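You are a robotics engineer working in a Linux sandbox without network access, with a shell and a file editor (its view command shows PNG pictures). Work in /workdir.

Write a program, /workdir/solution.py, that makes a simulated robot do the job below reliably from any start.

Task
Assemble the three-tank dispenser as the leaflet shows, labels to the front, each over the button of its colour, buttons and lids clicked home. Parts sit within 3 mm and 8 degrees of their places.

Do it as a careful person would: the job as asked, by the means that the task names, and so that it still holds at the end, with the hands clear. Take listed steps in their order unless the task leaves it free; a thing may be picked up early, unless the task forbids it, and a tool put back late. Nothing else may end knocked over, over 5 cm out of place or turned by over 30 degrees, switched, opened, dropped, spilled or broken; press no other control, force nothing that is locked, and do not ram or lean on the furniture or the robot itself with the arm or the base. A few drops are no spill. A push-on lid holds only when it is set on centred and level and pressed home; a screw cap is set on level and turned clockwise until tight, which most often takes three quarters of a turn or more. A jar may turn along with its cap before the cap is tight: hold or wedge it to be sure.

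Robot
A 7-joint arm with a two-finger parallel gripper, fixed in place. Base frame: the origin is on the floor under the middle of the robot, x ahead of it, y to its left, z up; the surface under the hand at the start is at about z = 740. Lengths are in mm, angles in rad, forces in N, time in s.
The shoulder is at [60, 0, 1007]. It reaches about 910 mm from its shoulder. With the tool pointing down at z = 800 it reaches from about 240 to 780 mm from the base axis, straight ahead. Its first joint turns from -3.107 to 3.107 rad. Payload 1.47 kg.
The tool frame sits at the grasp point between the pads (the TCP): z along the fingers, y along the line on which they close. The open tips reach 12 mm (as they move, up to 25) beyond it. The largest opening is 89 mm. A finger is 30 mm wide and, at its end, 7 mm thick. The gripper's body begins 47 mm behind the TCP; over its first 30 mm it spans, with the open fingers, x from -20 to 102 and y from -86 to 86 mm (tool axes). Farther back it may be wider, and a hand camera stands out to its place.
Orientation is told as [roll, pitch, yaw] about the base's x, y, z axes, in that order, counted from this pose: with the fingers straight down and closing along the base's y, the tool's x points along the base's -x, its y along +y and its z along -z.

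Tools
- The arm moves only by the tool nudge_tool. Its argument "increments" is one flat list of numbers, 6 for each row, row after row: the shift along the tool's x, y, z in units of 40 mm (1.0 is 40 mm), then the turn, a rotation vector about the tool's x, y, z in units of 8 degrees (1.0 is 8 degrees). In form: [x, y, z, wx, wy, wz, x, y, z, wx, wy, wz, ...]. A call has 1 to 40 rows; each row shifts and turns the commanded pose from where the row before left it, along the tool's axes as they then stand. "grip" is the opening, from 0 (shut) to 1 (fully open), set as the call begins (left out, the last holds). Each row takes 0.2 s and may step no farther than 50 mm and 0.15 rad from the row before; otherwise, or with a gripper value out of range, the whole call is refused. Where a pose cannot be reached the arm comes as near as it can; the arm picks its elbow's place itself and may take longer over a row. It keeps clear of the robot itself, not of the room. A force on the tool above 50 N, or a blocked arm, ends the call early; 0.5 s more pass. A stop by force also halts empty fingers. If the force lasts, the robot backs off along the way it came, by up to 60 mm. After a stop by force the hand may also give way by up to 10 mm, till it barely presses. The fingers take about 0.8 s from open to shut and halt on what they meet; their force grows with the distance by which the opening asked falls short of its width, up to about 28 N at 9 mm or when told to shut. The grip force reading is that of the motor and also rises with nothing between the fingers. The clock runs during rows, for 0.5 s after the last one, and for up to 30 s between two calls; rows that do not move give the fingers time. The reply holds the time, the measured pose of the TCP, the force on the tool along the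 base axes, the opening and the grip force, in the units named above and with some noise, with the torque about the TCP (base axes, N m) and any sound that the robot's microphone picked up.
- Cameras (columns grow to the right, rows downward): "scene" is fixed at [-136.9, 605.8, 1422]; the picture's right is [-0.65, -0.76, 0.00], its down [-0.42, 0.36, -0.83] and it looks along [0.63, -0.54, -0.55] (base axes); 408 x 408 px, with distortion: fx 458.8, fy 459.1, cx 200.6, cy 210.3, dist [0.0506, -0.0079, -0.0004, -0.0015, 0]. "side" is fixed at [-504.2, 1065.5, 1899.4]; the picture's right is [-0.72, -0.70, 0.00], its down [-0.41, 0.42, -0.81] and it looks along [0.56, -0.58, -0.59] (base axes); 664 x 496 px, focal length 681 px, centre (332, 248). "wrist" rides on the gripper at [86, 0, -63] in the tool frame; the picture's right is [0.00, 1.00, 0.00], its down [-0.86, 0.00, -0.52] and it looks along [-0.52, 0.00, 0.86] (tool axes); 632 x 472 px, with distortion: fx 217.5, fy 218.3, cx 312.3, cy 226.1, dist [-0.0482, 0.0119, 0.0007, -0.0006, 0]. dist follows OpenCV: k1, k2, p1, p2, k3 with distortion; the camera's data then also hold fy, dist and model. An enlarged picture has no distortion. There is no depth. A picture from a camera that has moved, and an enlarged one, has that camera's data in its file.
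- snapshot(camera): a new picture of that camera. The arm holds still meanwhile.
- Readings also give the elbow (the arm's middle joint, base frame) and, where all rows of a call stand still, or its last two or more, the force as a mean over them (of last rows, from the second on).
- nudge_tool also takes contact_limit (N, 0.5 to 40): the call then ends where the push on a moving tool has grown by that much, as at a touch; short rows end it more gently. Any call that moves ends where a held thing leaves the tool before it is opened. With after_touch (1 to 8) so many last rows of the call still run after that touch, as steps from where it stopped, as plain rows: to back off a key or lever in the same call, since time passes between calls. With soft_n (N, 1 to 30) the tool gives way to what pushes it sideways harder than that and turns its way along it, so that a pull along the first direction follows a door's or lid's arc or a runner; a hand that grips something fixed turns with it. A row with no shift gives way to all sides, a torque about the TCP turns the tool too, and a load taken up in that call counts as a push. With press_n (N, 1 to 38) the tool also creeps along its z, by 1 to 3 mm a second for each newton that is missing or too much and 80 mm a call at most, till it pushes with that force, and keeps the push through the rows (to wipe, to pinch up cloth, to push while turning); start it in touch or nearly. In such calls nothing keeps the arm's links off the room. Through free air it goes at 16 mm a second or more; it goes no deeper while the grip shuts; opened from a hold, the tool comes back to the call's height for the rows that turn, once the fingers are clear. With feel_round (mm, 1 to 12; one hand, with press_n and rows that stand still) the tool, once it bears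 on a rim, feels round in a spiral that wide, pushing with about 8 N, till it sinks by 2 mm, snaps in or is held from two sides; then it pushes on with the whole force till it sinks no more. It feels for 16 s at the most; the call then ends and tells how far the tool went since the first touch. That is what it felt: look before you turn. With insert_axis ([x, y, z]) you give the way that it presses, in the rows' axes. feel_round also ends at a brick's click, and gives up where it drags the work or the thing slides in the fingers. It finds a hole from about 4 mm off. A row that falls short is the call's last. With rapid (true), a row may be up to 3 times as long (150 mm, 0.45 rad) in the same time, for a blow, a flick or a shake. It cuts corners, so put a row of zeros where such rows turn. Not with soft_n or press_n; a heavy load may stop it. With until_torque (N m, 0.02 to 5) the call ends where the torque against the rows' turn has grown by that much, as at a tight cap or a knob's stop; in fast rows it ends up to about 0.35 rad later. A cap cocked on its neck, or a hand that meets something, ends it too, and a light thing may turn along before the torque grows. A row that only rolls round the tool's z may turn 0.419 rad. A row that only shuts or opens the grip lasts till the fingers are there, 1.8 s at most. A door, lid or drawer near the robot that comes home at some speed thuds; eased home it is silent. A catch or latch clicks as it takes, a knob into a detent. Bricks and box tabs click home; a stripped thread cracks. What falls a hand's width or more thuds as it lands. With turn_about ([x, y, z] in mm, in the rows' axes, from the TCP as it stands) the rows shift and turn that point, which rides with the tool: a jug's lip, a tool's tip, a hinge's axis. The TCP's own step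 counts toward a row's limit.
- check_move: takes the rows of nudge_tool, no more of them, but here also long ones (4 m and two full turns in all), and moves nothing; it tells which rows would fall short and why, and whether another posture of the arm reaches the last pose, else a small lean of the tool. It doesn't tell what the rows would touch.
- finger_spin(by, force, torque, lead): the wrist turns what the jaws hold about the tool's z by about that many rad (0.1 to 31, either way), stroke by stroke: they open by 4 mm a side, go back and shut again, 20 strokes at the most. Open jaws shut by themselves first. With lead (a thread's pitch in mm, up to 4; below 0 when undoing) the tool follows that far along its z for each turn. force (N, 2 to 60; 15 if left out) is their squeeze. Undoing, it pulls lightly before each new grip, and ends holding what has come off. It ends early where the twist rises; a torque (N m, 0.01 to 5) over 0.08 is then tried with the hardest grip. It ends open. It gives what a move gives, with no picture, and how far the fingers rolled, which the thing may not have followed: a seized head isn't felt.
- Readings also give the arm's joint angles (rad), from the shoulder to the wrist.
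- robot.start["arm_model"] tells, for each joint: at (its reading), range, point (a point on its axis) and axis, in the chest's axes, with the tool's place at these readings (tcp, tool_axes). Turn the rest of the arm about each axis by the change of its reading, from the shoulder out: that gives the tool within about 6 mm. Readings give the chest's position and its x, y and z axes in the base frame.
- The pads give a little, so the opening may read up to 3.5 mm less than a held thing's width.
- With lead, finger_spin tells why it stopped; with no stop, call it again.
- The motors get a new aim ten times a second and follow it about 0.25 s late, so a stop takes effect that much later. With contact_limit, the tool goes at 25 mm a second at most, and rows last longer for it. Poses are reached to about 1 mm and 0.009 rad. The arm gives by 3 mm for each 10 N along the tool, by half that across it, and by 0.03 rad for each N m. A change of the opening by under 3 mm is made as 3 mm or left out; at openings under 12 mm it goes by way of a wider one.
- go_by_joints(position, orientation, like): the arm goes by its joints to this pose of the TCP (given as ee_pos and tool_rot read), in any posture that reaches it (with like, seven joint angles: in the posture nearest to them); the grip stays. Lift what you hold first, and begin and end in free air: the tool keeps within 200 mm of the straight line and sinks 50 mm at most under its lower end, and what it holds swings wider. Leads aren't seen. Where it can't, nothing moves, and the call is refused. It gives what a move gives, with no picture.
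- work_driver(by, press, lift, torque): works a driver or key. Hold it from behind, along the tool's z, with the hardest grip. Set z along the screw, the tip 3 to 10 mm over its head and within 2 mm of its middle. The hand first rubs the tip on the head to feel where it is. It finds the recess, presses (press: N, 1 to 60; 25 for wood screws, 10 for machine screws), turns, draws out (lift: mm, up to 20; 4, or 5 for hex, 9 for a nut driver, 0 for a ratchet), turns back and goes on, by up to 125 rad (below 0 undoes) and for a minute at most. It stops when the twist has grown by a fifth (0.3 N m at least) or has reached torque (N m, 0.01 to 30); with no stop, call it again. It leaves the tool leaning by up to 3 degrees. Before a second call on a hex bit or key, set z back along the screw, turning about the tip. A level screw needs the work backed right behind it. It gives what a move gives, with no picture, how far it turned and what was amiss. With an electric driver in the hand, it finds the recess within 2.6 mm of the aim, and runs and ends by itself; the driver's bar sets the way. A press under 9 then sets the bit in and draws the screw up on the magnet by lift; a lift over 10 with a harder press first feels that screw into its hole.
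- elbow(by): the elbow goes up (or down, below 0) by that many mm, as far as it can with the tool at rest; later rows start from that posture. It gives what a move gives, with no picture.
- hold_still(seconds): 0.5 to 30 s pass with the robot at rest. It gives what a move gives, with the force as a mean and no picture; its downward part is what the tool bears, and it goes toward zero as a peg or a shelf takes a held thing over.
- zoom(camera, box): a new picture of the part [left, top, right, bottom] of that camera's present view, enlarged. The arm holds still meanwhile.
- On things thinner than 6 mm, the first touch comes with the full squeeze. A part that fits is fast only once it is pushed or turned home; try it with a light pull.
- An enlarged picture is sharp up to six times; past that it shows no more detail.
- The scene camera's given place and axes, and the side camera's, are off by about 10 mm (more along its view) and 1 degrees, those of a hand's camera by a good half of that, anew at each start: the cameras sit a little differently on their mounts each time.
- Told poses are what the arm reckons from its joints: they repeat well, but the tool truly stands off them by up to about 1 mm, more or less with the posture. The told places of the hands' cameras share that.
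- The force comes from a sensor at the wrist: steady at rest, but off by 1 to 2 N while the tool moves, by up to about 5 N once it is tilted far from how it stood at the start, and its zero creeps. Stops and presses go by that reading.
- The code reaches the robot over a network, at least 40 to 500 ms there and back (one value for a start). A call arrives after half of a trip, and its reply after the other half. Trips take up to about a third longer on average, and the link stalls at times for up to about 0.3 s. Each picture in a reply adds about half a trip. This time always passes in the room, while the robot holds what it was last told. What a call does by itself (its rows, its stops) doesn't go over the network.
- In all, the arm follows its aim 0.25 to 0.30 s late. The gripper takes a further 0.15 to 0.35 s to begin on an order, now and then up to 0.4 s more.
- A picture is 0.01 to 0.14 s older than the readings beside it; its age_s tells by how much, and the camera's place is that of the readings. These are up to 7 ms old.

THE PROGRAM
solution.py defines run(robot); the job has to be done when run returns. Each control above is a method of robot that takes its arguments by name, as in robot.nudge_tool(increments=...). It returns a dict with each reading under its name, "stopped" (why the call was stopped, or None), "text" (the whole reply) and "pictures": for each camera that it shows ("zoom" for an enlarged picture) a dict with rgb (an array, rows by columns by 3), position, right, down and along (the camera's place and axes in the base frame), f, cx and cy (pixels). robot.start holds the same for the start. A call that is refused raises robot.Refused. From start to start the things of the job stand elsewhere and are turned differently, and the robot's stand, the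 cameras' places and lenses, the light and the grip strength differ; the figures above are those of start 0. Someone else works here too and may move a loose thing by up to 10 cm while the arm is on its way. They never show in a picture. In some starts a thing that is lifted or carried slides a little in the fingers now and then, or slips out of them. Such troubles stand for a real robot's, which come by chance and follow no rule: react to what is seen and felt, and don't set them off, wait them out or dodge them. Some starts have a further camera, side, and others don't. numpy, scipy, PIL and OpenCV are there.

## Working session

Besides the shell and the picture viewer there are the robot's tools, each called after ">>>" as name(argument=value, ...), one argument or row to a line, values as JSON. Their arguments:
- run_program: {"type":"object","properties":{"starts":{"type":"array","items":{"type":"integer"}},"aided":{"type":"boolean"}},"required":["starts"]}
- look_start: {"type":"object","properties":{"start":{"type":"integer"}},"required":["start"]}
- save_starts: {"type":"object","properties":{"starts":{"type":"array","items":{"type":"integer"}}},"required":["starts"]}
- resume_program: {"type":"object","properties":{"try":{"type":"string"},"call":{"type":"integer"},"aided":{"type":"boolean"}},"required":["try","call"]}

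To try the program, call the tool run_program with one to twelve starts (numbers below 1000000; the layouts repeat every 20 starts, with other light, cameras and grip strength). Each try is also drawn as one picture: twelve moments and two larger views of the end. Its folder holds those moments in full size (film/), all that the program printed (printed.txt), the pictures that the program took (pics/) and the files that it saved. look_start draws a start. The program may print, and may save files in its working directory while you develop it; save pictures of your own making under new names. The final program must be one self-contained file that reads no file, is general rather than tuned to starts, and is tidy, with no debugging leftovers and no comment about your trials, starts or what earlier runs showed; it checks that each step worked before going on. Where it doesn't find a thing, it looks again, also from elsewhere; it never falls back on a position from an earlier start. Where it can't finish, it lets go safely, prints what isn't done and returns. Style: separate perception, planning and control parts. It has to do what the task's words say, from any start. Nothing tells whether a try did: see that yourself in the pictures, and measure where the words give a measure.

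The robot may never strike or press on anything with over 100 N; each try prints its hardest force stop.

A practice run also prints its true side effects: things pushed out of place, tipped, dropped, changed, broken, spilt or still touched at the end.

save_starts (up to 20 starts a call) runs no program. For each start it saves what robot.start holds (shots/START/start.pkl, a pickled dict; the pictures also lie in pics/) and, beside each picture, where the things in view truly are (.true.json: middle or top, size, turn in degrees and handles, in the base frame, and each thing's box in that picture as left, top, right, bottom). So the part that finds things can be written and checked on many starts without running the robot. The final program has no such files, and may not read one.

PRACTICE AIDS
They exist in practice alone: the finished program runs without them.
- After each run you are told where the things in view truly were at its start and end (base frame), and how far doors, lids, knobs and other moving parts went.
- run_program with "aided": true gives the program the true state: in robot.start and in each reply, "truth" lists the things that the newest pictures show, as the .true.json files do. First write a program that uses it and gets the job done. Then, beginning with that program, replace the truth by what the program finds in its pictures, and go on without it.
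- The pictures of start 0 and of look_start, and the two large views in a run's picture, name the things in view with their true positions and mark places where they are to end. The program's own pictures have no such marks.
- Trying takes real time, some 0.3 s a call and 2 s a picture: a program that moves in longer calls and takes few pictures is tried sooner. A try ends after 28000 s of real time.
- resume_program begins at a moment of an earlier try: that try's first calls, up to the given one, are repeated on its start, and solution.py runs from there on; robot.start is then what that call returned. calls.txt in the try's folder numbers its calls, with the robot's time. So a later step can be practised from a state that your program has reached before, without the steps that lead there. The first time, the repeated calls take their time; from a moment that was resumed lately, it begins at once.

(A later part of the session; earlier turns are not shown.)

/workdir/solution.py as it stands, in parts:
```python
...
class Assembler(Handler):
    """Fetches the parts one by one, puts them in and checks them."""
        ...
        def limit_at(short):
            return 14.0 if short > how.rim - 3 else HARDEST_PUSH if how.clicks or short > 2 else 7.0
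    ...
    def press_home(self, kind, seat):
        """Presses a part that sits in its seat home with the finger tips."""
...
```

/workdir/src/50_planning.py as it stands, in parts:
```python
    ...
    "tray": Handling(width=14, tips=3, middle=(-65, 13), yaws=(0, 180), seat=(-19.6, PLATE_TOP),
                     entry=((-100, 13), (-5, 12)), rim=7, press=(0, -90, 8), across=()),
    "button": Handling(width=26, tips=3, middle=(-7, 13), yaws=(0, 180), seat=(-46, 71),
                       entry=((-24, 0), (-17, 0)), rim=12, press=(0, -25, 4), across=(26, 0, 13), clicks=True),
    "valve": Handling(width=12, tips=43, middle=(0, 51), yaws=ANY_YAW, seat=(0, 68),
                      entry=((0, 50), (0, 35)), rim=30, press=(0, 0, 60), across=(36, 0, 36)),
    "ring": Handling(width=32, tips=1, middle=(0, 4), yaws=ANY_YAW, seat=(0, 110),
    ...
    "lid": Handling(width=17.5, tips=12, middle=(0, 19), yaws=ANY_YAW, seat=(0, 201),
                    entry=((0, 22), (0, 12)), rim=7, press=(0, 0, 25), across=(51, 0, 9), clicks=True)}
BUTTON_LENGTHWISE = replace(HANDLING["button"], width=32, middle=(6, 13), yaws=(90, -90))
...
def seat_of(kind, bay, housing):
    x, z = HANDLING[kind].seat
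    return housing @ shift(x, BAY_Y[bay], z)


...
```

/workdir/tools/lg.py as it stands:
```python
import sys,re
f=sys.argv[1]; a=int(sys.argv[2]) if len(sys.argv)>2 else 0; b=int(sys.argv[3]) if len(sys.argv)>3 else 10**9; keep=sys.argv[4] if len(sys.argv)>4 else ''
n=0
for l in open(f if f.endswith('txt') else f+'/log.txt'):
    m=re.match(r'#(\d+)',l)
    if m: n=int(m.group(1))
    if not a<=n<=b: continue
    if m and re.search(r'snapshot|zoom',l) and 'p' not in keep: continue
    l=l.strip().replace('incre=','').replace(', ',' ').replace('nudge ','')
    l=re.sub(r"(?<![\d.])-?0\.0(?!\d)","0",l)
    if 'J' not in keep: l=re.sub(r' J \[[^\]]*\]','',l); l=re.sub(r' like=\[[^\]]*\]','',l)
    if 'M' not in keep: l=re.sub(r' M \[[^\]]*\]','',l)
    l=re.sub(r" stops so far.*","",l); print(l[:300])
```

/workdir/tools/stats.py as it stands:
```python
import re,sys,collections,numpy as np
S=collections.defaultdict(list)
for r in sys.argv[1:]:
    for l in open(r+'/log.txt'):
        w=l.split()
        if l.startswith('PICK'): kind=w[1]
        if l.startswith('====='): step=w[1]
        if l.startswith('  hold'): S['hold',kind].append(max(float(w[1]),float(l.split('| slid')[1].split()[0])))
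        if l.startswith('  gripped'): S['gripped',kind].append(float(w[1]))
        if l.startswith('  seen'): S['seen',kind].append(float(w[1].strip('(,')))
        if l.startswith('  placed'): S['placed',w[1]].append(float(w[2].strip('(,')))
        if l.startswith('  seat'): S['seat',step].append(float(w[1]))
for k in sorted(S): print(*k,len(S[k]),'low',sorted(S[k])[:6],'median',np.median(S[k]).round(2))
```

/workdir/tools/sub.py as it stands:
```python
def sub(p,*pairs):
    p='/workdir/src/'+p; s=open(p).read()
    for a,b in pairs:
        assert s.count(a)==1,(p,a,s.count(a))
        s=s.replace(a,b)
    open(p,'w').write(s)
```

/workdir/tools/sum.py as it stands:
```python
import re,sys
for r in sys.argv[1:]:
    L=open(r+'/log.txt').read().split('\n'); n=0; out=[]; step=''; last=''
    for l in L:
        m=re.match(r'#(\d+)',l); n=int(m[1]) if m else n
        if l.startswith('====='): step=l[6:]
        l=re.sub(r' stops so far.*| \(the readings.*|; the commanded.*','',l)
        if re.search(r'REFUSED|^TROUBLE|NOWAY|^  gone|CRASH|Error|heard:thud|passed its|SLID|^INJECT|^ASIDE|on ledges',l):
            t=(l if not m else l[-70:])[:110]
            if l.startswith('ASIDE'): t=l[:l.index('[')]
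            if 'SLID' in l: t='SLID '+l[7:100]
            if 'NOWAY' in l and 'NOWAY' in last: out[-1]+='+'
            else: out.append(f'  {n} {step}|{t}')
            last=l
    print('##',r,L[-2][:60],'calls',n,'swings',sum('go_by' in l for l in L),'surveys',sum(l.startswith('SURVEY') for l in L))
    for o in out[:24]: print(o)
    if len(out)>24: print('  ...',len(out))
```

```bash
cd /workdir && python3 tools/lg.py runs/025_start5 368 386 pJM; grep -h resync runs/025_start*/log.txt | tr -d '\n' | cut -c1-900; ls runs/025_start5 | grep -v pkl
```

```text
#368 [0 0 0 0 0 0 2] -> 570.9 [549.2 24.8 909.7] [-0.1 0.5 0.8] F [0.05 0.02 0.02] M [-0.02 0 0.01] gap 27.6 27.9 J [-0.35 0.14 0.42 2.05 -0.07 0.97 -3.05]
#369 [-0.1 0 10.0 0 0 0 2] conta=6.0 -> 572.0 [548.4 24.5 899.8] [-0.1 0.5 0.8] F [-0.1 0 0.1] M [0 0.01 0] gap 27.6 27.5 J [-0.35 0.16 0.42 2.06 -0.08 0.94 -3.05]
#370 [-0.2 0 27.0 0 0 0 11] conta=5.0 -> 573.9 [549.1 24.6 890.9] [0 0.3 0.8] F [-0.1 0.2 0.3] M [-0.03 0.01 0] gap 30.4 27.5 J [-0.35 0.17 0.42 2.08 -0.09 0.92 -3.04] stopped in row 6: the force on the tool changed by as much as was aske
felt [ -0.34  -0.12 -14.21]
#371 [0 0 3.0 0 0 0 3] -> 575.2 [548.6 24.2 888.0] [0 0.2 0.8] F [0.35 -0.01 0.26] M [-0.01 0.01 0.01] gap 30.7 28.2 J [-0.35 0.17 0.42 2.08 -0.09 0.91 -3.04]
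#372 [-0.1 0 3.0 0 0 0 3] -> 576.5 [548.5 24.2 884.9] [0 0.3 0.8] F [0.29 0.11 0.34] M [-0.03 -0.06 0] gap 30.7 27.9 J [-0.35 0.18 0.41 2.09 -0.09 0.9 -3.04]
#373 [-0.1 0 3.0 0 0 0 3] -> 577.8 [548.8 24.2 882.8] [0 0.3 0.8] F [0.31 0.01 0.32] M [-0.01 -0.03 0.01] gap 30.7 28.1 J [-0.35 0.18 0.41 2.09 -0.09 0.89 -3.04]
#374 [-0.1 0 3.0 0 0 0 3] -> 579.1 [548.5 24.8 879.5] [0 0.3 0.8] F [0.23 0 0.38] M [0 -0.02 0.01] gap 30.7 28.1 J [-0.35 0.19 0.41 2.09 -0.1 0.88 -3.03]
#375 [-0.1 0 3.0 0 0 0 3] -> 580.4 [548.7 24.7 876.3] [0 0.3 0.8] F [-0.08 0.05 0.11] M [-0.02 0 0.01] gap 30.7 27.9 J [-0.35 0.19 0.41 2.1 -0.1 0.88 -3.03]
#376 [0 0 3.0 0 0 0 3] -> 581.6 [549.5 24.9 875.7] [0 0.3 0.8] F [-1.0 -0.06 3.96] M [-0.01 0.07 0.01] gap 30.7 28.3 J [-0.35 0.2 0.41 2.09 -0.1 0.87 -3.03]
#377 [0.2 0 1.4 0 0 0 3] -> 582.9 [549.5 24.9 875.7] [0 0.2 0.9] F [-1.39 0.52 6.85] M [0.04 0.15 0.01] gap 30.7 27.7 J [-0.35 0.2 0.41 2.09 -0.1 0.87 -3.03]
#378 [0.3 0.1 1.0 0 0 0 3] -> 584.2 [549.6 24.9 875.7] [-0.1 0.2 0.8] F [-1.44 -0.6 8.58] M [0.02 0.14 0.02] gap 30.7 28.1 J [-0.35 0.2 0.41 2.09 -0.1 0.87 -3.03]
#379 [0.4 -0.1 -2.1 0 0 0 3] -> 585.5 [549.6 25.0 875.7] [-0.1 0.1 0.8] F [0.31 -0.54 4.87] M [-0.01 0.04 0.02] gap 30.7 28.7 J [-0.35 0.2 0.41 2.1 -0.1 0.87 -3.03]
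#380 [-0.1 -0.1 -1.2 0 0 0 3] -> 586.7 [548.2 24.8 875.3] [-0.1 0.3 0.8] F [-3.06 -0.53 18.81] M [0.01 -0.07 0] gap 31.7 28.8 J [-0.35 0.2 0.41 2.1 -0.1 0.87 -3.03] stopped in row 3: the force on the tool passed its limit at 66 N (the 
TROUBLE ring 0 stopped in row 3: the force on the tool passed its limit at 66 N (the readings are from after the stop); the commanded pose is now the measured one
#381 [0 0 0 0 0 0 2] -> 587.8 [549.6 25.2 875.8] [0 0.3 0.8] F [-0.13 0 0.12] M [0.01 0.01 -0.01] gap 31.7 28.1 J [-0.35 0.2 0.41 2.09 -0.1 0.87 -3.03] 
resync [1.4 0.4 0.5]
ASIDE ring 0 [476.71 169.82 740.  ] [476.05 169.73 767.04   0.04   0.45   0.83]
#383 [70.9 145.5 82.2 0 0.2 0 21] -> 593.1 [476.0 169.4 793.9] [-0.1 0.3 0.8] F [0.1 0.1 0.1] M [-0.01 0.01 0] gap 31.7 27.9 J [-0.12 0.26 0.5 2.31 -0.21 0.62 -2.62] 
#384 zoom [235 201 382 310] T seal ring [477.0 169.0 775.0] rel [-1.1 -0.4 18.9] yaw 54.0 tilt 2
hold 0.48 194 [-1.35 -0.11  1.25  0.08 -4.66 -0.  ] | slid 0.88 188 [ 1.38 -0.11  3.22  0.11  0.7  -0.  ] SLID
#385 [1.6 0.2 3.3 0.1 -0.7 0 1] -> 594.3 [474.8 169.8 790.5] [-0.3 -0.4 0.8] F [0 0.1 0.1] M [-0.01 0.01 0.01] gap 31.7 28.1 J [-0.11 0.26 0.49 2.33 -0.23 0.59 -2.6] 
#386 [0.2 0.1 35.0 0 0 0 18] conta=3.0 -> 598.1 [474.9 169.9 764.7] [-0.3 -0.4 0.8] F [-0.1 0.1 0.5] M [0.01 0.03 0.01] gap 31.7 28.0 J [-0.08 0.33 0.45 2.33 -0.3 0.53 -2.55] stopped in row 16: the force on the tool changed by as much as was ask
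  resync [2.24 0.08 1.41]  resync [ 1.47  0.49 -0.78]  resync [ 1.93 -0.64 -1.45]  resync [-1.67  0.37 -1.99]  resync [-1.25  0.73  1.2 ]  resync [-0.61  0.    1.84]  resync [ 0.59  1.1  -1.05]  resync [-0.12  1.21 -1.15]  resync [ 1.14 -0.67 -1.06]  resync [-1.6  -0.02 -1.05]  resync [1.62 0.73 1.53]  resync [-0.1   1.37  0.94]  resync [1.56 0.39 1.94]  resync [ 1.83 -0.87  0.34]  resync [-2.22  0.47 -0.55]  resync [-1.57  0.49 -0.87]  resync [-1.49  0.62  0.65]  resync [-1.49  1.13 -2.15]  resync [-0.89  1.91  0.3 ]  resync [ 1.57 -1.08 -1.39]  resync [ 1.69  0.53 -0.15]  resync [ 1.08 -0.1   1.76]  resync [-1.4  -1.07  1.35]  resync [-2.04  0.99 -0.55]  resync [1.4 0.4 0.5]  resync [-2.57  0.51 -1.26]  resync [-1.79 -0.51  1.02]
calls.txt
film
film.png
log.txt
pics
printed.txt
solution.py
```

```bash
cd /workdir && grep -H "^#.*passed its limit" runs/0{18,19,20,21,22,23,24,25}_start*/log.txt | sed -E 's/J \[[^]]*\]//; s/M \[[^]]*\]//' | cut -c1-260; python3 tools/lg.py runs/025_start5 360 368 p | cut -c1-200; python3 tools/lg.py runs/025_start18 440 540 | grep -E "^[A-Z=]|hold|gripped|left the" | cut -c1-330
```

```text
runs/021_start0/log.txt:#56 nudge incre=[0.0, -0.0, 2.0, 0.0, 0.0, 0.0, 3] -> 88.3 [551.8, -15.1, 862.6] [0.1, -0.1, -0.2] F [-1.4, -0.5, 2.2]  gap 0.0 23.0  stopped in row 1: the force on the tool passed its limit at 99 N (the  stops so far:1, the hardest at 
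runs/021_start7/log.txt:#754 nudge incre=[97.5, 27.1, 234.6, -15.2, -47.0, 115.7, 23] -> 1454.8 [536.2, 427.2, 898.8] [0.1, -16.1, 105.1] F [-0.2, 0.7, 1.7]  gap 88.9 0.1  stopped in row 23: the force on the tool passed its limit at 68 N (the stops so far:1, t
runs/025_start5/log.txt:#380 nudge incre=[-0.1, -0.1, -1.2, 0.0, 0.0, 0.0, 3] -> 586.7 [548.2, 24.8, 875.3] [-0.1, 0.3, 0.8] F [-3.06, -0.53, 18.81]  gap 31.7 28.8  stopped in row 3: the force on the tool passed its limit at 66 N (the  stops so far:1, the hard
#360 [0 0 45.0 0 0 0 6] conta=6.0 -> 561.1 [448.4 138.4 765.2] [0 0.2 -15.0] F [0 0.1 0.3] gap 46.0 0.1
#361 zoom [253 223 362 304] T seal ring [448.0 138.0 744.0] rel [0.2 -0.5 21.2] yaw -1.0 tilt 0
seen (0.93 1.0 -0.71 0.03) [-0.17 -0.04 -0.   -0.   -0.   -0.  ]
#362 [0 0 0 0 0 0 1] grip=0 -> 563.2 [448.3 138.5 765.6] [0 0.2 -15.0] F [-0.01 0.17 0.68] gap 27.6 28.0
#363 zoom [248 219 366 307] T seal ring [448.0 139.0 744.0] rel [0.3 0.4 21.6] yaw 0 tilt 0
gripped 0.71 206 [ 0.36  0.09 -0.05  0.   -0.23 -0.9 ]
#365 [-115.5 -98.7 -143.3 0 0.2 -15.9 19] -> 568.5 [549.2 24.5 908.8] [0.1 0 0.8] F [0.1 0.1 0.3] gap 27.6 27.7
#366 zoom [229 193 388 311] T seal ring [549.0 25.0 887.0] rel [0.2 0.5 21.8] yaw 15.0 tilt 0
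hold 0.83 152 [ 0.51 -0.03 -1.43 -0.04 -0.22  0.  ] | slid 0.81 154 [ 3.32 -0.13 -4.34  0.02 -2.86 -0.  ]
seat 0.84 255 [-0.13 -0.14 -0.35 -0.    0.    0.07]
#367 [0.6 -0.1 -1.1 0 0.2 -0.1 1] -> 569.8 [549.5 24.9 909.8] [-0.1 0.5 0.7] F [0 0 0] gap 27.6 27.9
#368 [0 0 0 0 0 0 2] -> 570.9 [549.2 24.8 909.7] [-0.1 0.5 0.8] F [0.05 0.02 0.02] gap 27.6 27.9
gripped 0.84 222 [ 1.64  0.49 -1.3   0.17  0.14 -0.22]
hold 0.85 149 [ 0.25 -0.32 -0.83 -0.01 -0.43 -0.  ] | slid 0.71 144 [ 3.41 -0.11  3.22 -0.    4.96 -0.02]
===== ring 2
PICK ring 0 [696.43 212.44 740.  ] cost 2.65 gap 46 [695.83 213.04 768.74  -6.29 -15.17 -44.73]
gripped 0.85 234 [ 1.61  0.63 -0.96 -0.   -0.19  0.01]
#483 [-33.6 -204.2 -42.7 40.2 0.1 140.7 40] -> 892.8 [380.4 153.1 819.3] [0.1 -15.6 -167.0] F [0.1 0.3 0.3] gap 0 16.0 stopped in row 36: the held thing left the tool; the commanded pose is
TROUBLE ring 2 stopped in row 36: the held thing left the tool; the commanded pose is now the measured one
===== ring 2
SURVEY [('tank' 0 549.0 272.0 0.84) ('tank' 180 687.0 145.0 0.84) ('tank' 0 523.0 138.0 0.78) ('lid' 0 493.0 -293.0 0.82) ('lid' 0 494.0 -393.0 0.79) ('lid' 0 434.0 -478.0 0.75) ('ring' 0 380.0 165.0 0.87)]
PICK ring 0 [379.63 164.82 740.  ] cost 0.03 gap 46 [379.63 164.82 765.55  -0.     0.    59.98]
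gripped 0.72 216 [ 1.44  0.07 -0.64  0.11 -0.11  0.13]
#533 [26.0 -289.0 -143.4 0 0.3 60.0 39] -> 979.6 [417.0 -90.9 794.6] [-0.1 0.1 13.1] F [0.3 0.5 0] gap 0 20.7 stopped in row 21: the held thing left the tool; the commanded pose is
TROUBLE ring 2 stopped in row 21: the held thing left the tool; the commanded pose is now the measured one
===== ring 2
```

```bash
cd /workdir && python3 tools/lg.py runs/021_start0 44 58 | cut -c1-200; python3 tools/stats.py runs/025_start* | cut -c1-250 | head -40
```

```text
#44 [-5.9 -41.4 -0.5 15.7 0 -179.3 27] -> 71.7 [536.5 -36.3 1010.1] [-0.2 5.3 -80.6] F [-0.2 -0.1 -0.2] gap 88.8 0.1
#47 [-9.9 -62.8 -0.9 7.0 0 -79.7 13] -> 76.0 [496.9 -93.2 1010.0] [0.2 5.0 -0.6] F [0 0.2 -0.1] gap 88.8 0.2
#50 [47.8 90.0 20.6 0 -17.0 0 7] -> 79.0 [444.7 -2.4 988.1] [-0.1 -12.0 -0.6] F [0.1 -0.3 -0.3] gap 88.8 0.2
#52 [0 0 0 0 0 0 1] grip=0 -> 82.4 [444.6 -2.4 988.1] [-0.1 -12.0 -0.6] F [0.01 -0.3 -0.24] gap 0 21.9
#54 [-94.0 -12.3 113.6 0 12.0 -0.4 7] -> 84.9 [550.3 -15.4 886.8] [0.1 0 -0.2] F [-0.2 0.1 0] gap 0 23.2
#55 [0 0 37.0 0 0 0 10] conta=5.0 -> 87.4 [551.0 -15.5 862.7] [0.1 -0.1 -0.3] F [-0.1 0.2 0.7] gap 0 22.8 stopped in row 9: the force on the tool changed by as much as was aske
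#56 [0 0 2.0 0 0 0 3] -> 88.3 [551.8 -15.1 862.6] [0.1 -0.1 -0.2] F [-1.4 -0.5 2.2] gap 0 23.0 stopped in row 1: the force on the tool passed its limit at 99 N (the 
#57 [0 0 0 0 0 0 2] -> 89.5 [551.8 -15.1 862.6] [0.1 -0.1 -0.2] F [-1.41 -0.47 2.32] gap 0 22.6 
#58 [0 0 0 0 0 0 1] grip=0.11 -> 90.9 [551.8 -14.6 863.4] [0.1 -0.1 -0.2] F [-0.81 0.96 2.11] gap 9.5 0.1 
gripped button 18 low [0.76, 0.84, 0.86, 0.89, 0.91, 0.92] median 0.94
gripped lid 19 low [0.46, 0.51, 0.52, 0.58, 0.58, 0.65] median 0.73
gripped ring 24 low [0.0, 0.63, 0.7, 0.71, 0.71, 0.72] median 0.79
gripped tank 20 low [0.62, 0.64, 0.64, 0.7, 0.7, 0.72] median 0.78
gripped tray 6 low [0.0, 0.0, 0.6, 0.7, 0.76, 0.79] median 0.65
gripped valve 21 low [0.75, 0.77, 0.78, 0.79, 0.8, 0.8] median 0.82
hold button 18 low [0.98, 0.99, 0.99, 0.99, 0.99, 0.99] median 0.99
hold lid 19 low [0.82, 0.83, 0.84, 0.85, 0.88, 0.9] median 0.9
hold ring 21 low [0.79, 0.81, 0.81, 0.82, 0.83, 0.83] median 0.85
hold tank 26 low [0.71, 0.72, 0.73, 0.73, 0.74, 0.74] median 0.77
hold tray 6 low [0.69, 0.7, 0.71, 0.76, 0.77, 0.77] median 0.74
hold valve 21 low [0.82, 0.82, 0.82, 0.83, 0.83, 0.83] median 0.85
placed button 36 low [0.97, 0.97, 0.97, 0.97, 0.98, 0.98] median 0.99
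placed lid 36 low [0.81, 0.81, 0.83, 0.84, 0.84, 0.84] median 0.85
placed ring 18 low [0.6, 0.63, 0.64, 0.64, 0.65, 0.7] median 0.73
placed tank 18 low [0.64, 0.65, 0.65, 0.66, 0.67, 0.7] median 0.73
placed tray 12 low [0.88, 0.89, 0.89, 0.9, 0.9, 0.9] median 0.9
placed valve 18 low [0.92, 0.92, 0.92, 0.92, 0.92, 0.92] median 0.92
seat button 54 low [0.84, 0.85, 0.88, 0.88, 0.88, 0.89] median 0.92
seat lid 54 low [0.44, 0.45, 0.46, 0.47, 0.47, 0.47] median 0.55
seat ring 37 low [0.64, 0.71, 0.71, 0.71, 0.74, 0.75] median 0.84
seat tank 42 low [0.66, 0.69, 0.7, 0.72, 0.72, 0.73] median 0.78
seat tray 18 low [0.74, 0.8, 0.8, 0.81, 0.81, 0.81] median 0.82
seat valve 36 low [0.75, 0.76, 0.76, 0.77, 0.77, 0.77] median 0.81
seen button 36 low [0.92, 0.96, 0.98, 0.98, 0.98, 0.98] median 0.99
seen lid 38 low [0.76, 0.8, 0.8, 0.81, 0.81, 0.81] median 0.86
seen ring 49 low [0.09, 0.86, 0.86, 0.87, 0.88, 0.89] median 0.93
seen tank 40 low [0.61, 0.64, 0.65, 0.68, 0.7, 0.71] median 0.82
seen tray 10 low [0.79, 0.82, 0.86, 0.87, 0.87, 0.87] median 0.87
seen valve 43 low [0.14, 0.84, 0.85, 0.85, 0.85, 0.86] median 0.9
```

```bash
cd /workdir && python3 - <<'EOF'
import re,glob
for f in sorted(glob.glob('/workdir/runs/0[12]*_start*/log.txt')):
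    step='';felt=False;out=[];gap=None;n=0
    for l in open(f):
        if l.startswith('====='): step=l[6:].strip()
        m=re.search(r'^#(\d+).* gap ([\d.]+) ',l)
        if m: gap=float(m[2]); n=m[1]
        if 'felt' in l: felt=True
        if 'driven' in l:
            if not felt: out.append(f'{step}#{n} gap{gap} '+re.sub(r'\s+',' ',l.strip())[8:40])
            felt=False
    if out: print(f[14:26],' | '.join(out)[:500])
EOF
```

```text
018_start0/l ring 0#349 gap16.8 short 0.4 force 20.3 clicks 0 si
018_start2/l button 0#144 gap0.0 short -4.0 force 0.0 clicks 0 si | ring 0#518 gap17.2 short 8.5 force 42.2 clicks 0 si
018_start5/l ring 0#344 gap17.2 short 0.1 force 20.3 clicks 0 si | ring 1#397 gap17.2 short 0.7 force 21.4 clicks 0 si | ring 2#445 gap17.2 short 0.5 force 21.8 clicks 0 si
021_start7/l button 2#256 gap0.0 short -7.0 force -0.1 clicks 0 s
024_start12/ valve 1#373 gap0.0 short 1.1 force 14.7 clicks 0 si
024_start14/ lid 1#614 gap17.7 short 5.2 force 42.0 clicks 0 si
```

```bash
cd /workdir && cat > /tmp/e.py <<'EOF'
exec(open('/workdir/tools/sub.py').read())
sub('50_planning.py',
('press=(0, -90, 8)','press=(4, -90, 8)'),('press=(0, -25, 4)','press=(4, -25, 4)'),('press=(0, 0, 60)','press=(4, 0, 60)'),('press=(0, 0, 25)','press=(4, 0, 25)'))
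EOF
python3 /tmp/e.py; cat > tools/weak.py <<'EOF'

# ---- development only: in the fingers, nothing is pushed hard, so that the finger tips have to do it ----
_drive = Assembler.drive
def _weak(self, home, way, unloaded, limit_at):
    return _drive(self, home, way, unloaded, (lambda short: min(limit_at(short), 7.0) if short < 3.5 else limit_at(short)) if self.held else limit_at)
Assembler.drive = _weak
_confirm = Assembler.confirm
def _pressed(self, kind, bay):
    if (kind, bay) in (("tray", 1), ("valve", 0), ("ring", 1), ("tank", 2)) and not self.tries[kind, bay] and ("lid", 0) not in self.scene.fitted:
        self.press_home(kind, seat_of(kind, bay, self.scene.housing))
    _confirm(self, kind, bay)
Assembler.confirm = _pressed
EOF
tools/build.sh tools/devlog.py tools/weak.py; python3 -m py_compile solution.py && echo ok; grep -n "at openings\|gap < self.arm.gap\|gap > self.arm.gap" src/*.py
```

```text
ok
src/65_worker.py:68:        if gap < self.arm.gap:
src/65_worker.py:74:        if gap > self.arm.gap + 1:
```

>>> run_program(
  starts=[21,27,33,30],
  aided=true,
)

```text
start 21: the program ran to its end; ended at 1795 s after 1125 calls; force stops 0; side effects: none; picture: runs/026_start21/film.png
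truly, at the start (base frame, mm): drip tray middle [465.0, 166.0, 752.0], turned -123.0 degrees; valve middle [486.0, -112.0, 770.0], turned 154.0 degrees; seal ring middle [740.0, 2.0, 744.0], turned 137.0 degrees; green label tank middle [660.0, 223.0, 785.0], turned -108.0 degrees; valve middle [619.0, -278.0, 770.0], turned 161.0 degrees; seal ring middle [729.0, 81.0, 744.0], turned 6.0 degrees; yellow label tank middle [618.0, 123.0, 785.0], turned -77.0 degrees; seal ring middle [523.0, 344.0, 744.0], turned -174.0 degrees; pink label tank middle [595.0, 339.0, 785.0], turned 62.0 degrees; green push button middle [465.0, -384.0, 753.0], turned -86.0 degrees; tank lid middle [498.0, -238.0, 752.0], turned -98.0 degrees; yellow push button middle [388.0, -316.0, 753.0], turned -85.0 degrees; tank lid middle [529.0, -337.0, 752.0], turned -104.0 degrees; pink push button middle [428.0, -257.0, 753.0], turned -66.0 degrees; tank lid middle [560.0, -420.0, 752.0], turned -118.0 degrees
truly, at the end (base frame, mm): drip tray middle [566.0, -55.0, 757.0], turned -90.0 degrees; valve middle [600.0, 25.0, 838.0], turned 36.0 degrees; seal ring middle [600.0, -136.0, 854.0], turned 76.0 degrees; green label tank middle [601.0, 25.0, 903.0], turned -90.0 degrees; valve middle [600.0, -56.0, 838.0], turned 147.0 degrees; seal ring middle [601.0, -55.0, 854.0], turned -54.0 degrees; yellow label tank middle [601.0, -56.0, 903.0], turned -90.0 degrees; valve middle [600.0, -136.0, 838.0], turned -132.0 degrees; seal ring middle [600.0, 25.0, 854.0], turned -175.0 degrees; pink label tank middle [601.0, -136.0, 903.0], turned -90.0 degrees; green push button middle [560.0, 25.0, 824.0], turned -90.0 degrees; tank lid middle [601.0, -56.0, 954.0], turned -90.0 degrees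; yellow push button middle [560.0, -55.0, 824.0], turned -90.0 degrees; tank lid middle [601.0, 25.0, 954.0], turned 0.0 degrees; pink push button middle [560.0, -135.0, 824.0], turned -90.0 degrees; tank lid middle [601.0, -136.0, 954.0], turned -180.0 degrees
The dispenser is assembled.

start 27: the program ran to its end; ended at 1493 s after 1038 calls; force stops 0; side effects: none; picture: runs/026_start27/film.png
truly, at the start (base frame, mm): drip tray middle [74.0, 513.0, 752.0], turned -76.0 degrees; valve middle [719.0, -133.0, 770.0], turned 161.0 degrees; seal ring middle [488.0, 470.0, 744.0], turned 170.0 degrees; green label tank middle [280.0, 431.0, 785.0], turned -23.0 degrees; valve middle [397.0, 190.0, 770.0], turned -152.0 degrees; seal ring middle [538.0, 430.0, 744.0], turned 29.0 degrees; yellow label tank middle [376.0, 469.0, 785.0], turned -31.0 degrees; valve middle [630.0, -113.0, 770.0], turned -118.0 degrees; seal ring middle [155.0, 677.0, 744.0], turned -31.0 degrees; pink label tank middle [337.0, 581.0, 785.0], turned -51.0 degrees; green push button middle [521.0, 20.0, 753.0], turned -33.0 degrees; tank lid middle [565.0, 118.0, 752.0], turned -50.0 degrees; yellow push button middle [595.0, -45.0, 753.0], turned -29.0 degrees; tank lid middle [611.0, 57.0, 752.0], turned -48.0 degrees; pink push button middle [483.0, 63.0, 753.0], turned -53.0 degrees; tank lid middle [688.0, -51.0, 752.0], turned -57.0 degrees
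truly, at the end (base frame, mm): drip tray middle [439.0, 291.0, 757.0], turned -45.0 degrees; valve middle [406.0, 371.0, 838.0], turned -105.0 degrees; seal ring middle [463.0, 315.0, 854.0], turned 116.0 degrees; green label tank middle [405.0, 371.0, 903.0], turned -46.0 degrees; valve middle [463.0, 315.0, 838.0], turned -56.0 degrees; seal ring middle [520.0, 258.0, 854.0], turned -30.0 degrees; yellow label tank middle [463.0, 314.0, 903.0], turned -45.0 degrees; valve middle [520.0, 258.0, 838.0], turned -101.0 degrees; seal ring middle [406.0, 371.0, 854.0], turned -31.0 degrees; pink label tank middle [520.0, 259.0, 903.0], turned -45.0 degrees; green push button middle [378.0, 343.0, 824.0], turned -45.0 degrees; tank lid middle [520.0, 259.0, 954.0], turned -45.0 degrees; yellow push button middle [435.0, 286.0, 824.0], turned -45.0 degrees; tank lid middle [463.0, 314.0, 954.0], turned -45.0 degrees; pink push button middle [491.0, 230.0, 824.0], turned -45.0 degrees; tank lid middle [405.0, 371.0, 954.0], turned 44.0 degrees
The dispenser is assembled.

start 33: the program ran to its end; ended at 1788 s after 1019 calls; force stops 0; side effects: none; picture: runs/026_start33/film.png
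truly, at the start (base frame, mm): drip tray middle [499.0, 163.0, 752.0], turned -100.0 degrees; valve middle [387.0, -193.0, 770.0], turned 114.0 degrees; seal ring middle [711.0, -94.0, 744.0], turned -170.0 degrees; green label tank middle [721.0, 155.0, 785.0], turned -106.0 degrees; valve middle [468.0, -157.0, 770.0], turned -88.0 degrees; seal ring middle [643.0, 202.0, 744.0], turned 111.0 degrees; yellow label tank middle [629.0, 125.0, 785.0], turned -91.0 degrees; valve middle [504.0, -595.0, 770.0], turned 141.0 degrees; seal ring middle [556.0, 321.0, 744.0], turned 69.0 degrees; pink label tank middle [650.0, 287.0, 785.0], turned 8.0 degrees; green push button middle [412.0, -394.0, 753.0], turned -83.0 degrees; tank lid middle [487.0, -305.0, 752.0], turned -101.0 degrees; yellow push button middle [385.0, -462.0, 753.0], turned -86.0 degrees; tank lid middle [480.0, -411.0, 752.0], turned -87.0 degrees; pink push button middle [449.0, -219.0, 753.0], turned -62.0 degrees; tank lid middle [456.0, -511.0, 752.0], turned -72.0 degrees
truly, at the end (base frame, mm): drip tray middle [566.0, -106.0, 757.0], turned -90.0 degrees; valve middle [600.0, -106.0, 838.0], turned 124.0 degrees; seal ring middle [601.0, -186.0, 854.0], turned 70.0 degrees; green label tank middle [601.0, -26.0, 903.0], turned -90.0 degrees; valve middle [600.0, -25.0, 838.0], turned -45.0 degrees; seal ring middle [600.0, -106.0, 854.0], turned 8.0 degrees; yellow label tank middle [600.0, -106.0, 903.0], turned -90.0 degrees; valve middle [601.0, -185.0, 838.0], turned 148.0 degrees; seal ring middle [601.0, -25.0, 854.0], turned -82.0 degrees; pink label tank middle [601.0, -186.0, 903.0], turned -90.0 degrees; green push button middle [560.0, -25.0, 824.0], turned -90.0 degrees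; tank lid middle [600.0, -106.0, 954.0], turned -90.0 degrees; yellow push button middle [560.0, -105.0, 824.0], turned -90.0 degrees; tank lid middle [601.0, -26.0, 954.0], turned -90.0 degrees; pink push button middle [560.0, -185.0, 824.0], turned -90.0 degrees; tank lid middle [601.0, -186.0, 954.0], turned -90.0 degrees
The dispenser is assembled.

start 30: the program ran to its end; ended at 1610 s after 1071 calls; force stops 0; side effects: none; picture: runs/026_start30/film.png
truly, at the start (base frame, mm): drip tray middle [431.0, 226.0, 752.0], turned 81.0 degrees; valve middle [412.0, -572.0, 770.0], turned -15.0 degrees; seal ring middle [695.0, -94.0, 744.0], turned -51.0 degrees; green label tank middle [657.0, 213.0, 785.0], turned -100.0 degrees; valve middle [364.0, -178.0, 770.0], turned -54.0 degrees; seal ring middle [701.0, 2.0, 744.0], turned 28.0 degrees; yellow label tank middle [554.0, 121.0, 785.0], turned 10.0 degrees; valve middle [525.0, -455.0, 770.0], turned 99.0 degrees; seal ring middle [421.0, 56.0, 744.0], turned -96.0 degrees; pink label tank middle [620.0, 331.0, 785.0], turned 70.0 degrees; green push button middle [367.0, -358.0, 753.0], turned -91.0 degrees; tank lid middle [476.0, -316.0, 752.0], turned -145.0 degrees; yellow push button middle [347.0, -471.0, 753.0], turned -99.0 degrees; tank lid middle [455.0, -405.0, 752.0], turned -79.0 degrees; pink push button middle [447.0, -197.0, 753.0], turned -110.0 degrees; tank lid middle [429.0, -478.0, 752.0], turned -95.0 degrees
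truly, at the end (base frame, mm): drip tray middle [516.0, -106.0, 757.0], turned -90.0 degrees; valve middle [550.0, -186.0, 838.0], turned -6.0 degrees; seal ring middle [551.0, -186.0, 854.0], turned -100.0 degrees; green label tank middle [551.0, -26.0, 903.0], turned -90.0 degrees; valve middle [550.0, -106.0, 838.0], turned 68.0 degrees; seal ring middle [550.0, -106.0, 854.0], turned 40.0 degrees; yellow label tank middle [551.0, -106.0, 903.0], turned -90.0 degrees; valve middle [550.0, -25.0, 838.0], turned 113.0 degrees; seal ring middle [550.0, -25.0, 854.0], turned -126.0 degrees; pink label tank middle [551.0, -186.0, 903.0], turned -90.0 degrees; green push button middle [510.0, -25.0, 824.0], turned -90.0 degrees; tank lid middle [551.0, -186.0, 954.0], turned 180.0 degrees; yellow push button middle [510.0, -105.0, 824.0], turned -90.0 degrees; tank lid middle [551.0, -106.0, 954.0], turned -90.0 degrees; pink push button middle [510.0, -185.0, 824.0], turned -90.0 degrees; tank lid middle [551.0, -26.0, 954.0], turned -90.0 degrees
The dispenser is assembled.
```

```bash
cd /workdir; python3 tools/sum.py runs/026_start*; python3 - <<'EOF'
import re,glob
for f in sorted(glob.glob('/workdir/runs/026_start*/log.txt')):
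    step='';felt=False;out=[];gap=None;n=0
    for l in open(f):
        if l.startswith('====='): step=l[6:].strip()
        m=re.search(r'^#(\d+).* gap ([\d.]+) ',l)
        if m: gap=float(m[2]); n=m[1]
        if 'felt' in l: felt=True
        if 'driven' in l:
            if not felt: out.append(f'{step}#{n} g{gap} '+re.sub(r'\s+',' ',l.strip())[14:38].replace('force','F').replace('clicks','c'))
            felt=False
    if out: print(f[14:26],' | '.join(out)[:700])
EOF
```

```text
## runs/026_start21 END real 2081 cpu 190 calls 1125 swings 26 surveys 10
  55 tray 1|TROUBLE tray 1 the valve is no longer where it was
  111 tray 1|  on ledges []
  166 tray 1|ASIDE valve 0 
  245 button 0|TROUBLE button 0 stopped in row 1: the held thing left the tool
  325 button 1|TROUBLE button 1 stopped in row 1: the held thing left the tool
  408 button 2|TROUBLE button 2 stopped in row 1: the held thing left the tool
  500 valve 0|TROUBLE valve 0 stopped in row 2: the held thing left the tool
  838 tank 2|TROUBLE tank 2 stopped in row 3: the held thing left the tool
  854 lid 0|  NOWAY [ 448.86  124.69 1095.83]
  925 lid 0|TROUBLE lid 0 stopped in row 1: the held thing left the tool
  1010 lid 1|TROUBLE lid 1 stopped in row 3: the held thing left the tool
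  1093 lid 2|TROUBLE lid 2 stopped in row 1: the held thing left the tool
## runs/026_start27 END real 1799 cpu 163 calls 1038 swings 24 surveys 9
  63 tray 1|ASIDE valve 0 
  87 tray 1|TROUBLE tray 1 stopped in row 31: the arm was blocked (arm near the robot's body)
  88 tray 1|ASIDE tray 0 
  207 button 0|TROUBLE button 0 stopped in row 1: the held thing left the tool
  288 button 1|TROUBLE button 1 stopped in row 1: the held thing left the tool
  366 button 2|TROUBLE button 2 stopped in row 1: the held thing left the tool
  440 valve 0|TROUBLE valve 0 stopped in row 3: the held thing left the tool
  714 tank 1|SLID 0.63 178 [-0.38  0.77 -2.7   0.67  0.18  0.02] | slid 0.77 178 [-0.35  0.74 -3.88  1.17  0.12
  767 tank 2|TROUBLE tank 2 stopped in row 3: the held thing left the tool
  850 lid 0|TROUBLE lid 0 stopped in row 3: the held thing left the tool
  935 lid 1|TROUBLE lid 1 stopped in row 3: the held thing left the tool
  1012 lid 2|TROUBLE lid 2 stopped in row 3: the held thing left the tool
## runs/026_start30 END real 1937 cpu 175 calls 1071 swings 20 surveys 9
  66 tray 1|ASIDE valve 0 
  85 tray 1|ASIDE button 0 
  100 tray 1|TROUBLE tray 1 the tray is no longer where it was
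  208 button 0|TROUBLE button 0 stopped in row 1: the held thing left the tool
  294 button 1|TROUBLE button 1 stopped in row 1: the held thing left the tool
  374 button 2|TROUBLE button 2 stopped in row 1: the held thing left the tool
  451 valve 0|TROUBLE valve 0 stopped in row 2: the held thing left the tool
  811 tank 2|TROUBLE tank 2 stopped in row 1: the held thing left the tool
  883 lid 0|TROUBLE lid 0 stopped in row 1: the held thing left the tool
  963 lid 1|TROUBLE lid 1 stopped in row 3: the held thing left the tool
  1045 lid 2|TROUBLE lid 2 stopped in row 3: the held thing left the tool
## runs/026_start33 END real 2099 cpu 165 calls 1019 swings 19 surveys 8
  66 tray 1|ASIDE valve 0 
  89 tray 1|ASIDE button 0 
  136 tray 1|TROUBLE tray 1 stopped in row 1: the held thing left the tool
  217 button 0|TROUBLE button 0 stopped in row 1: the held thing left the tool
  298 button 1|TROUBLE button 1 stopped in row 1: the held thing left the tool
  374 button 2|TROUBLE button 2 stopped in row 1: the held thing left the tool
  448 valve 0|TROUBLE valve 0 stopped in row 2: the held thing left the tool
  817 lid 0|TROUBLE lid 0 stopped in row 1: the held thing left the tool
  905 lid 1|TROUBLE lid 1 stopped in row 1: the held thing left the tool
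  987 lid 2|TROUBLE lid 2 stopped in row 1: the held thing left the tool
026_start21/ button 0#244 g0.0 1.9 F 24.1 c 1  | button 1#324 g0.0 1.7 F 18.6 c 1  | button 2#407 g0.0 1.2 F 27.6 c 1  | valve 0#499 g0.0 -0.6 F 15.5 c 0 | ring 1#690 g16.3 0.0 F 14.9 c 0  | lid 0#924 g0.0 -0.8 F 22.0 c 1 | lid 2#1092 g0.0 -0.2 F 20.6 c 1
026_start27/ button 0#206 g0.0 -0.5 F 24.6 c 1 | button 1#287 g0.0 -0.5 F 23.5 c 1 | button 2#365 g0.0 -0.7 F 38.0 c 1 | ring 1#628 g16.4 0.4 F 14.9 c 0 
026_start30/ button 0#207 g0.0 0.4 F 28.6 c 1  | button 1#293 g0.0 0.6 F 38.2 c 1  | button 2#373 g0.0 0.6 F 22.5 c 1  | valve 0#450 g0.0 -0.5 F 15.5 c 0 | ring 1#632 g17.3 -0.1 F 15.1 c 0 | ring 2#696 g16.8 -0.1 F 15.2 c 0 | tank 2#810 g39.6 0.3 F 16.4 c 0  | lid 0#882 g0.0 -0.3 F 12.2 c 1
026_start33/ tray 1#135 g0.0 -0.8 F 14.7 c 0 | button 0#216 g0.0 0.5 F 29.7 c 1  | button 1#297 g0.0 0.3 F 34.8 c 1  | button 2#373 g0.0 0.6 F 22.4 c 1  | valve 0#447 g0.0 -0.3 F 15.0 c 0 | ring 1#629 g16.5 0.2 F 14.0 c 0  | tank 2#774 g43.1 -0.1 F 14.1 c 0 | lid 0#816 g0.0 -0.3 F 14.6 c 1 | lid 1#904 g0.0 -0.1 F 23.1 c 1 | lid 2#986 g0.0 -0.3 F 20.2 c 1
```

```bash
cd /workdir && python3 tools/lg.py runs/026_start21 228 247 | cut -c1-210; echo; python3 tools/lg.py runs/026_start21 826 840 | cut -c1-210; echo; python3 tools/lg.py runs/026_start27 838 852 | cut -c1-210
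```

```text
#228 [-0.9 0.1 0.2 0 0 0 1] -> 420.2 [533.1 25.1 839.8] [0.2 1.0 -0.3] F [-0.3 0.2 -0.7] gap 25.9 28.3
#229 [-21.0 0.1 -0.3 0 0 0 9] conta=5.0 -> 422.7 [547.0 25.1 839.3] [0.2 1.0 -0.3] F [-1.1 0.3 -0.5] gap 25.9 28.3 stopped in row 9: the force on the tool changed by as much as was aske
felt [3.05 0.17 0.15]
#230 [-3.0 0 -0.1 0 0 0 3] -> 424.1 [547.3 25.0 839.4] [0.3 1.2 -0.2] F [-9.05 1.23 3.25] gap 25.9 28.0
#231 [2.2 0.3 -0.9 0 0 0 3] -> 425.5 [547.2 25.3 839.7] [0.1 1.1 -0.3] F [-2.79 -0.21 -1.17] gap 25.9 27.9
driven: short 2.9 force 8.9 clicks 0 side [ 2.85 -0.03 -0.25]
#232 [0 0 0 0 0 0 1] grip=0.39 -> 426.9 [548.0 26.0 840.8] [-0.3 0.8 -0.3] F [-1.19 -0.06 -0.98] gap 34.8 0
#233 [0.6 0.1 -35.0 0 0 0 2] -> 428.1 [548.2 25.8 875.3] [-0.3 0.7 -0.3] F [-0.2 0.2 -0.6] gap 34.8 0
#234 [0 0 0 0 0 0 1] grip=0.05 -> 429.7 [548.1 25.8 875.2] [-0.3 0.8 -0.3] F [-0.27 0.22 -0.67] gap 4.1 0.1
#236 [33.8 -0.2 35.9 0.2 -1.0 -0.4 5] -> 431.8 [513.9 25.6 839.1] [-0.2 -0.2 0.2] F [-0.4 0.2 -0.6] gap 4.1 0.1
#237 [0 0 0 0 0 0 2] -> 433.0 [514.1 25.6 839.6] [-0.2 -0.3 0.2] F [-0.35 0.13 -0.52] gap 4.1 0.1
#238 [-21.0 0 0 0 0 0 9] conta=5.0 -> 435.4 [527.7 25.1 839.1] [-0.2 -0.2 0.1] F [-1.4 0.3 -0.3] gap 0 21.3 stopped in row 9: the force on the tool changed by as much as was aske
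#239 [-3.0 0 0 0 0 0 3] -> 436.8 [527.9 25.3 838.8] [-0.2 0.1 0.1] F [-7.39 -0.03 1.91] gap 0 22.3
#240 [-3.0 0 -0.5 0 0 0 3] -> 438.2 [528.2 25.1 838.8] [-0.1 0.4 0.1] F [-13.73 1.13 3.7] gap 0 22.1
#241 [-3.0 0.2 -0.8 0 0 0 3] -> 439.6 [528.5 25.1 839.1] [-0.1 0.8 0] F [-21.12 0.95 4.97] gap 0 22.3
#242 [-3.0 0.2 -1.1 0 0 0 3] -> 441.0 [529.6 25.2 839.6] [-0.1 0.9 0] F [-24.49 0.84 4.93] gap 0 22.1  heard:snap
#243 [8.1 -0.2 1.6 0 0.9 0.1 3] -> 442.4 [529.4 25.2 839.5] [0.1 0.7 0] F [-7.08 0.2 -0.01] gap 0 22.2
#244 [1.7 0 -0.1 0 0 0 3] -> 443.8 [529.2 25.3 839.6] [0.1 0.6 0] F [-2.76 -0.44 -0.54] gap 0 21.7
driven: short 1.9 force 24.1 clicks 1 side [1.86 0.03 0.25]
#245 [15.9 0 0.5 -0.1 -0.7 -0.1 1] -> 444.9 [514.1 25.9 839.6] [-0.1 -0.2 0] F [-0.1 0 -0.5] gap 4.1 0.3 stopped in row 1: the held thing left the tool; the commanded pose is
TROUBLE button 0 stopped in row 1: the held thing left the tool; the commanded pose is now the measured one
#246 [0 0 0 0 0 0 2] -> 446.1 [514.2 26.0 839.6] [-0.1 -0.2 0] F [-0.19 0.02 -0.44] gap 4.1 0
#247 [-0.2 -0.1 -40.0 0 0 0 3] -> 447.4 [514.3 25.7 879.7] [-0.1 -0.2 0] F [-0.1 0 -0.5] gap 4.1 0.1
===== button 0

#826 [0 0 0 0 0 0 1] grip=0.48 -> 1353.8 [601.3 -133.9 979.3] [0 -0.9 0.4] F [-0.04 -0.48 -0.5] gap 42.9 0.2
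#828 [-1.3 0.5 -7.2 -0.1 0.9 0.3 3] -> 1355.5 [601.7 -133.6 986.6] [0.3 0 -0.1] F [-0.4 -0.3 -0.3] gap 42.9 0.1
#829 [0 0 0 0 0 0 2] -> 1356.7 [602.1 -133.4 986.2] [0.3 0.1 -0.1] F [-0.04 -0.35 -0.44] gap 42.9 0.1
#830 [0 0 19.0 0 0 0 8] conta=5.0 -> 1359.3 [602.6 -133.3 971.7] [0.2 0.1 -0.1] F [-0.2 -0.5 0.7] gap 42.9 0.4 stopped in row 8: the force on the tool changed by as much as was aske
#831 [0 0 3.0 0 0 0 3] -> 1360.8 [602.7 -133.3 971.5] [0.2 0 -0.1] F [-1.24 -0.18 4.13] gap 42.9 0.1
#832 [0.2 0 3.0 0 0 0 3] -> 1362.1 [602.8 -133.5 971.3] [0.2 -0.1 -0.1] F [-3.08 0.21 8.4] gap 43.3 1.1
#833 [0.6 0.1 2.3 0 0 0 3] -> 1363.6 [602.7 -133.4 971.0] [0.1 -0.3 -0.1] F [-1.9 0.02 10.65] gap 43.7 2.1
#834 [0.4 0.1 1.3 0 0 0 3] -> 1365.0 [602.6 -133.4 971.0] [0.1 -0.3 -0.1] F [-2.22 0.01 12.05] gap 43.7 2.3
#835 [0.4 0.1 1.0 0 0 0 3] -> 1366.4 [602.6 -133.4 970.9] [0.1 -0.4 -0.1] F [-2.77 0.13 13.4] gap 44.0 2.5
#836 [0.5 0.1 1.0 0 0 0 3] -> 1368.4 [602.1 -133.2 969.5] [0.2 -0.3 0] F [-0.88 0.21 13.04] gap 48.5 8.3
#837 [0.2 0.1 1.0 0 0 0 3] -> 1370.3 [602.4 -132.7 967.6] [0.1 -0.4 -0.1] F [-1.53 0.77 14.13] gap 54.4 3.8
#838 [-1.7 0.1 -6.9 0.1 -0.4 0 3] -> 1373.6 [603.0 -134.5 970.8] [-0.5 -0.4 -0.1] F [-0.9 0.3 6.46] gap 43.3 0.2 stopped in row 3: the held thing left the tool; the commanded pose is
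TROUBLE tank 2 stopped in row 3: the held thing left the tool; the commanded pose is now the measured one
#839 [0 0 0 0 0 0 2] -> 1374.8 [603.1 -134.2 970.8] [-0.4 -0.4 -0.1] F [-0.31 -0.44 1.06] gap 43.3 0.1
===== tank 2

#839 [1.8 -0.2 9.0 0 0 4.6 3] -> 1228.7 [403.6 369.3 1002.4] [0 -0.2 44.7] F [-0.2 0 -0.3] gap 4.0 0.1 
#841 [115.4 91.7 -30.8 0 0 67.8 12] -> 1231.8 [261.0 433.8 1033.2] [0.4 -0.1 -23.1] F [-0.1 -0.2 -0.1] gap 4.0 0.1 
#842 go_by posit=[261.53 434.56 1033.42] orien=[0 0 -0.4] -> 1234.5 [261.9 434.9 1033.0] [-0.2 -0.2 -23.2] F [-0.1 0.2 -0.3] gap 4.0 0 
#844 [-125.4 -77.4 30.8 0 0 -67.8 12] -> 1239.1 [403.9 369.7 1002.2] [0.1 0.2 44.5] F [-0.2 0 -0.4] gap 4.0 0 
#845 [0 0 0 0 0 0 2] -> 1240.2 [404.1 369.9 1002.3] [0.1 0.1 44.4] F [-0.31 -0.05 -0.34] gap 4.0 0.1 
#846 [0 0 16.0 0 0 0 7] conta=5.0 -> 1242.3 [404.6 370.1 991.7] [0 0 44.4] F [-0.4 0 -0.2] gap 0 0 stopped in row 7: the force on the tool changed by as much as was aske
#847 [0 0 3.0 0 0 0 3] -> 1244.0 [404.6 370.4 991.4] [-0.2 -0.2 44.4] F [0.07 -1.03 5.87] gap 0 13.2 
#848 [0.1 -0.2 3.0 0 0 0 3] -> 1245.3 [404.6 370.1 990.5] [-0.2 -0.3 44.4] F [0.21 -1.25 8.34] gap 0 21.5  heard:snap
#849 [0.1 -0.3 -2.2 0 0 0 3] -> 1247.1 [405.0 369.7 990.5] [-0.1 -0.2 44.7] F [0.3 -0.43 5.21] gap 0 14.3 
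#850 [0 -0.2 -1.4 0 0 0 3] -> 1248.7 [404.0 370.0 990.9] [-0.1 -0.1 44.6] F [0.13 -0.06 2.84] gap 0 1.5 stopped in row 3: the held thing left the tool; the commanded pose is 
TROUBLE lid 0 stopped in row 3: the held thing left the tool; the commanded pose is now the measured one
#851 [0 0 0 0 0 0 2] -> 1249.7 [404.0 370.0 990.9] [-0.1 -0.1 44.6] F [-0.3 0.08 0.21] gap 4.0 0.1 
===== lid 0
```

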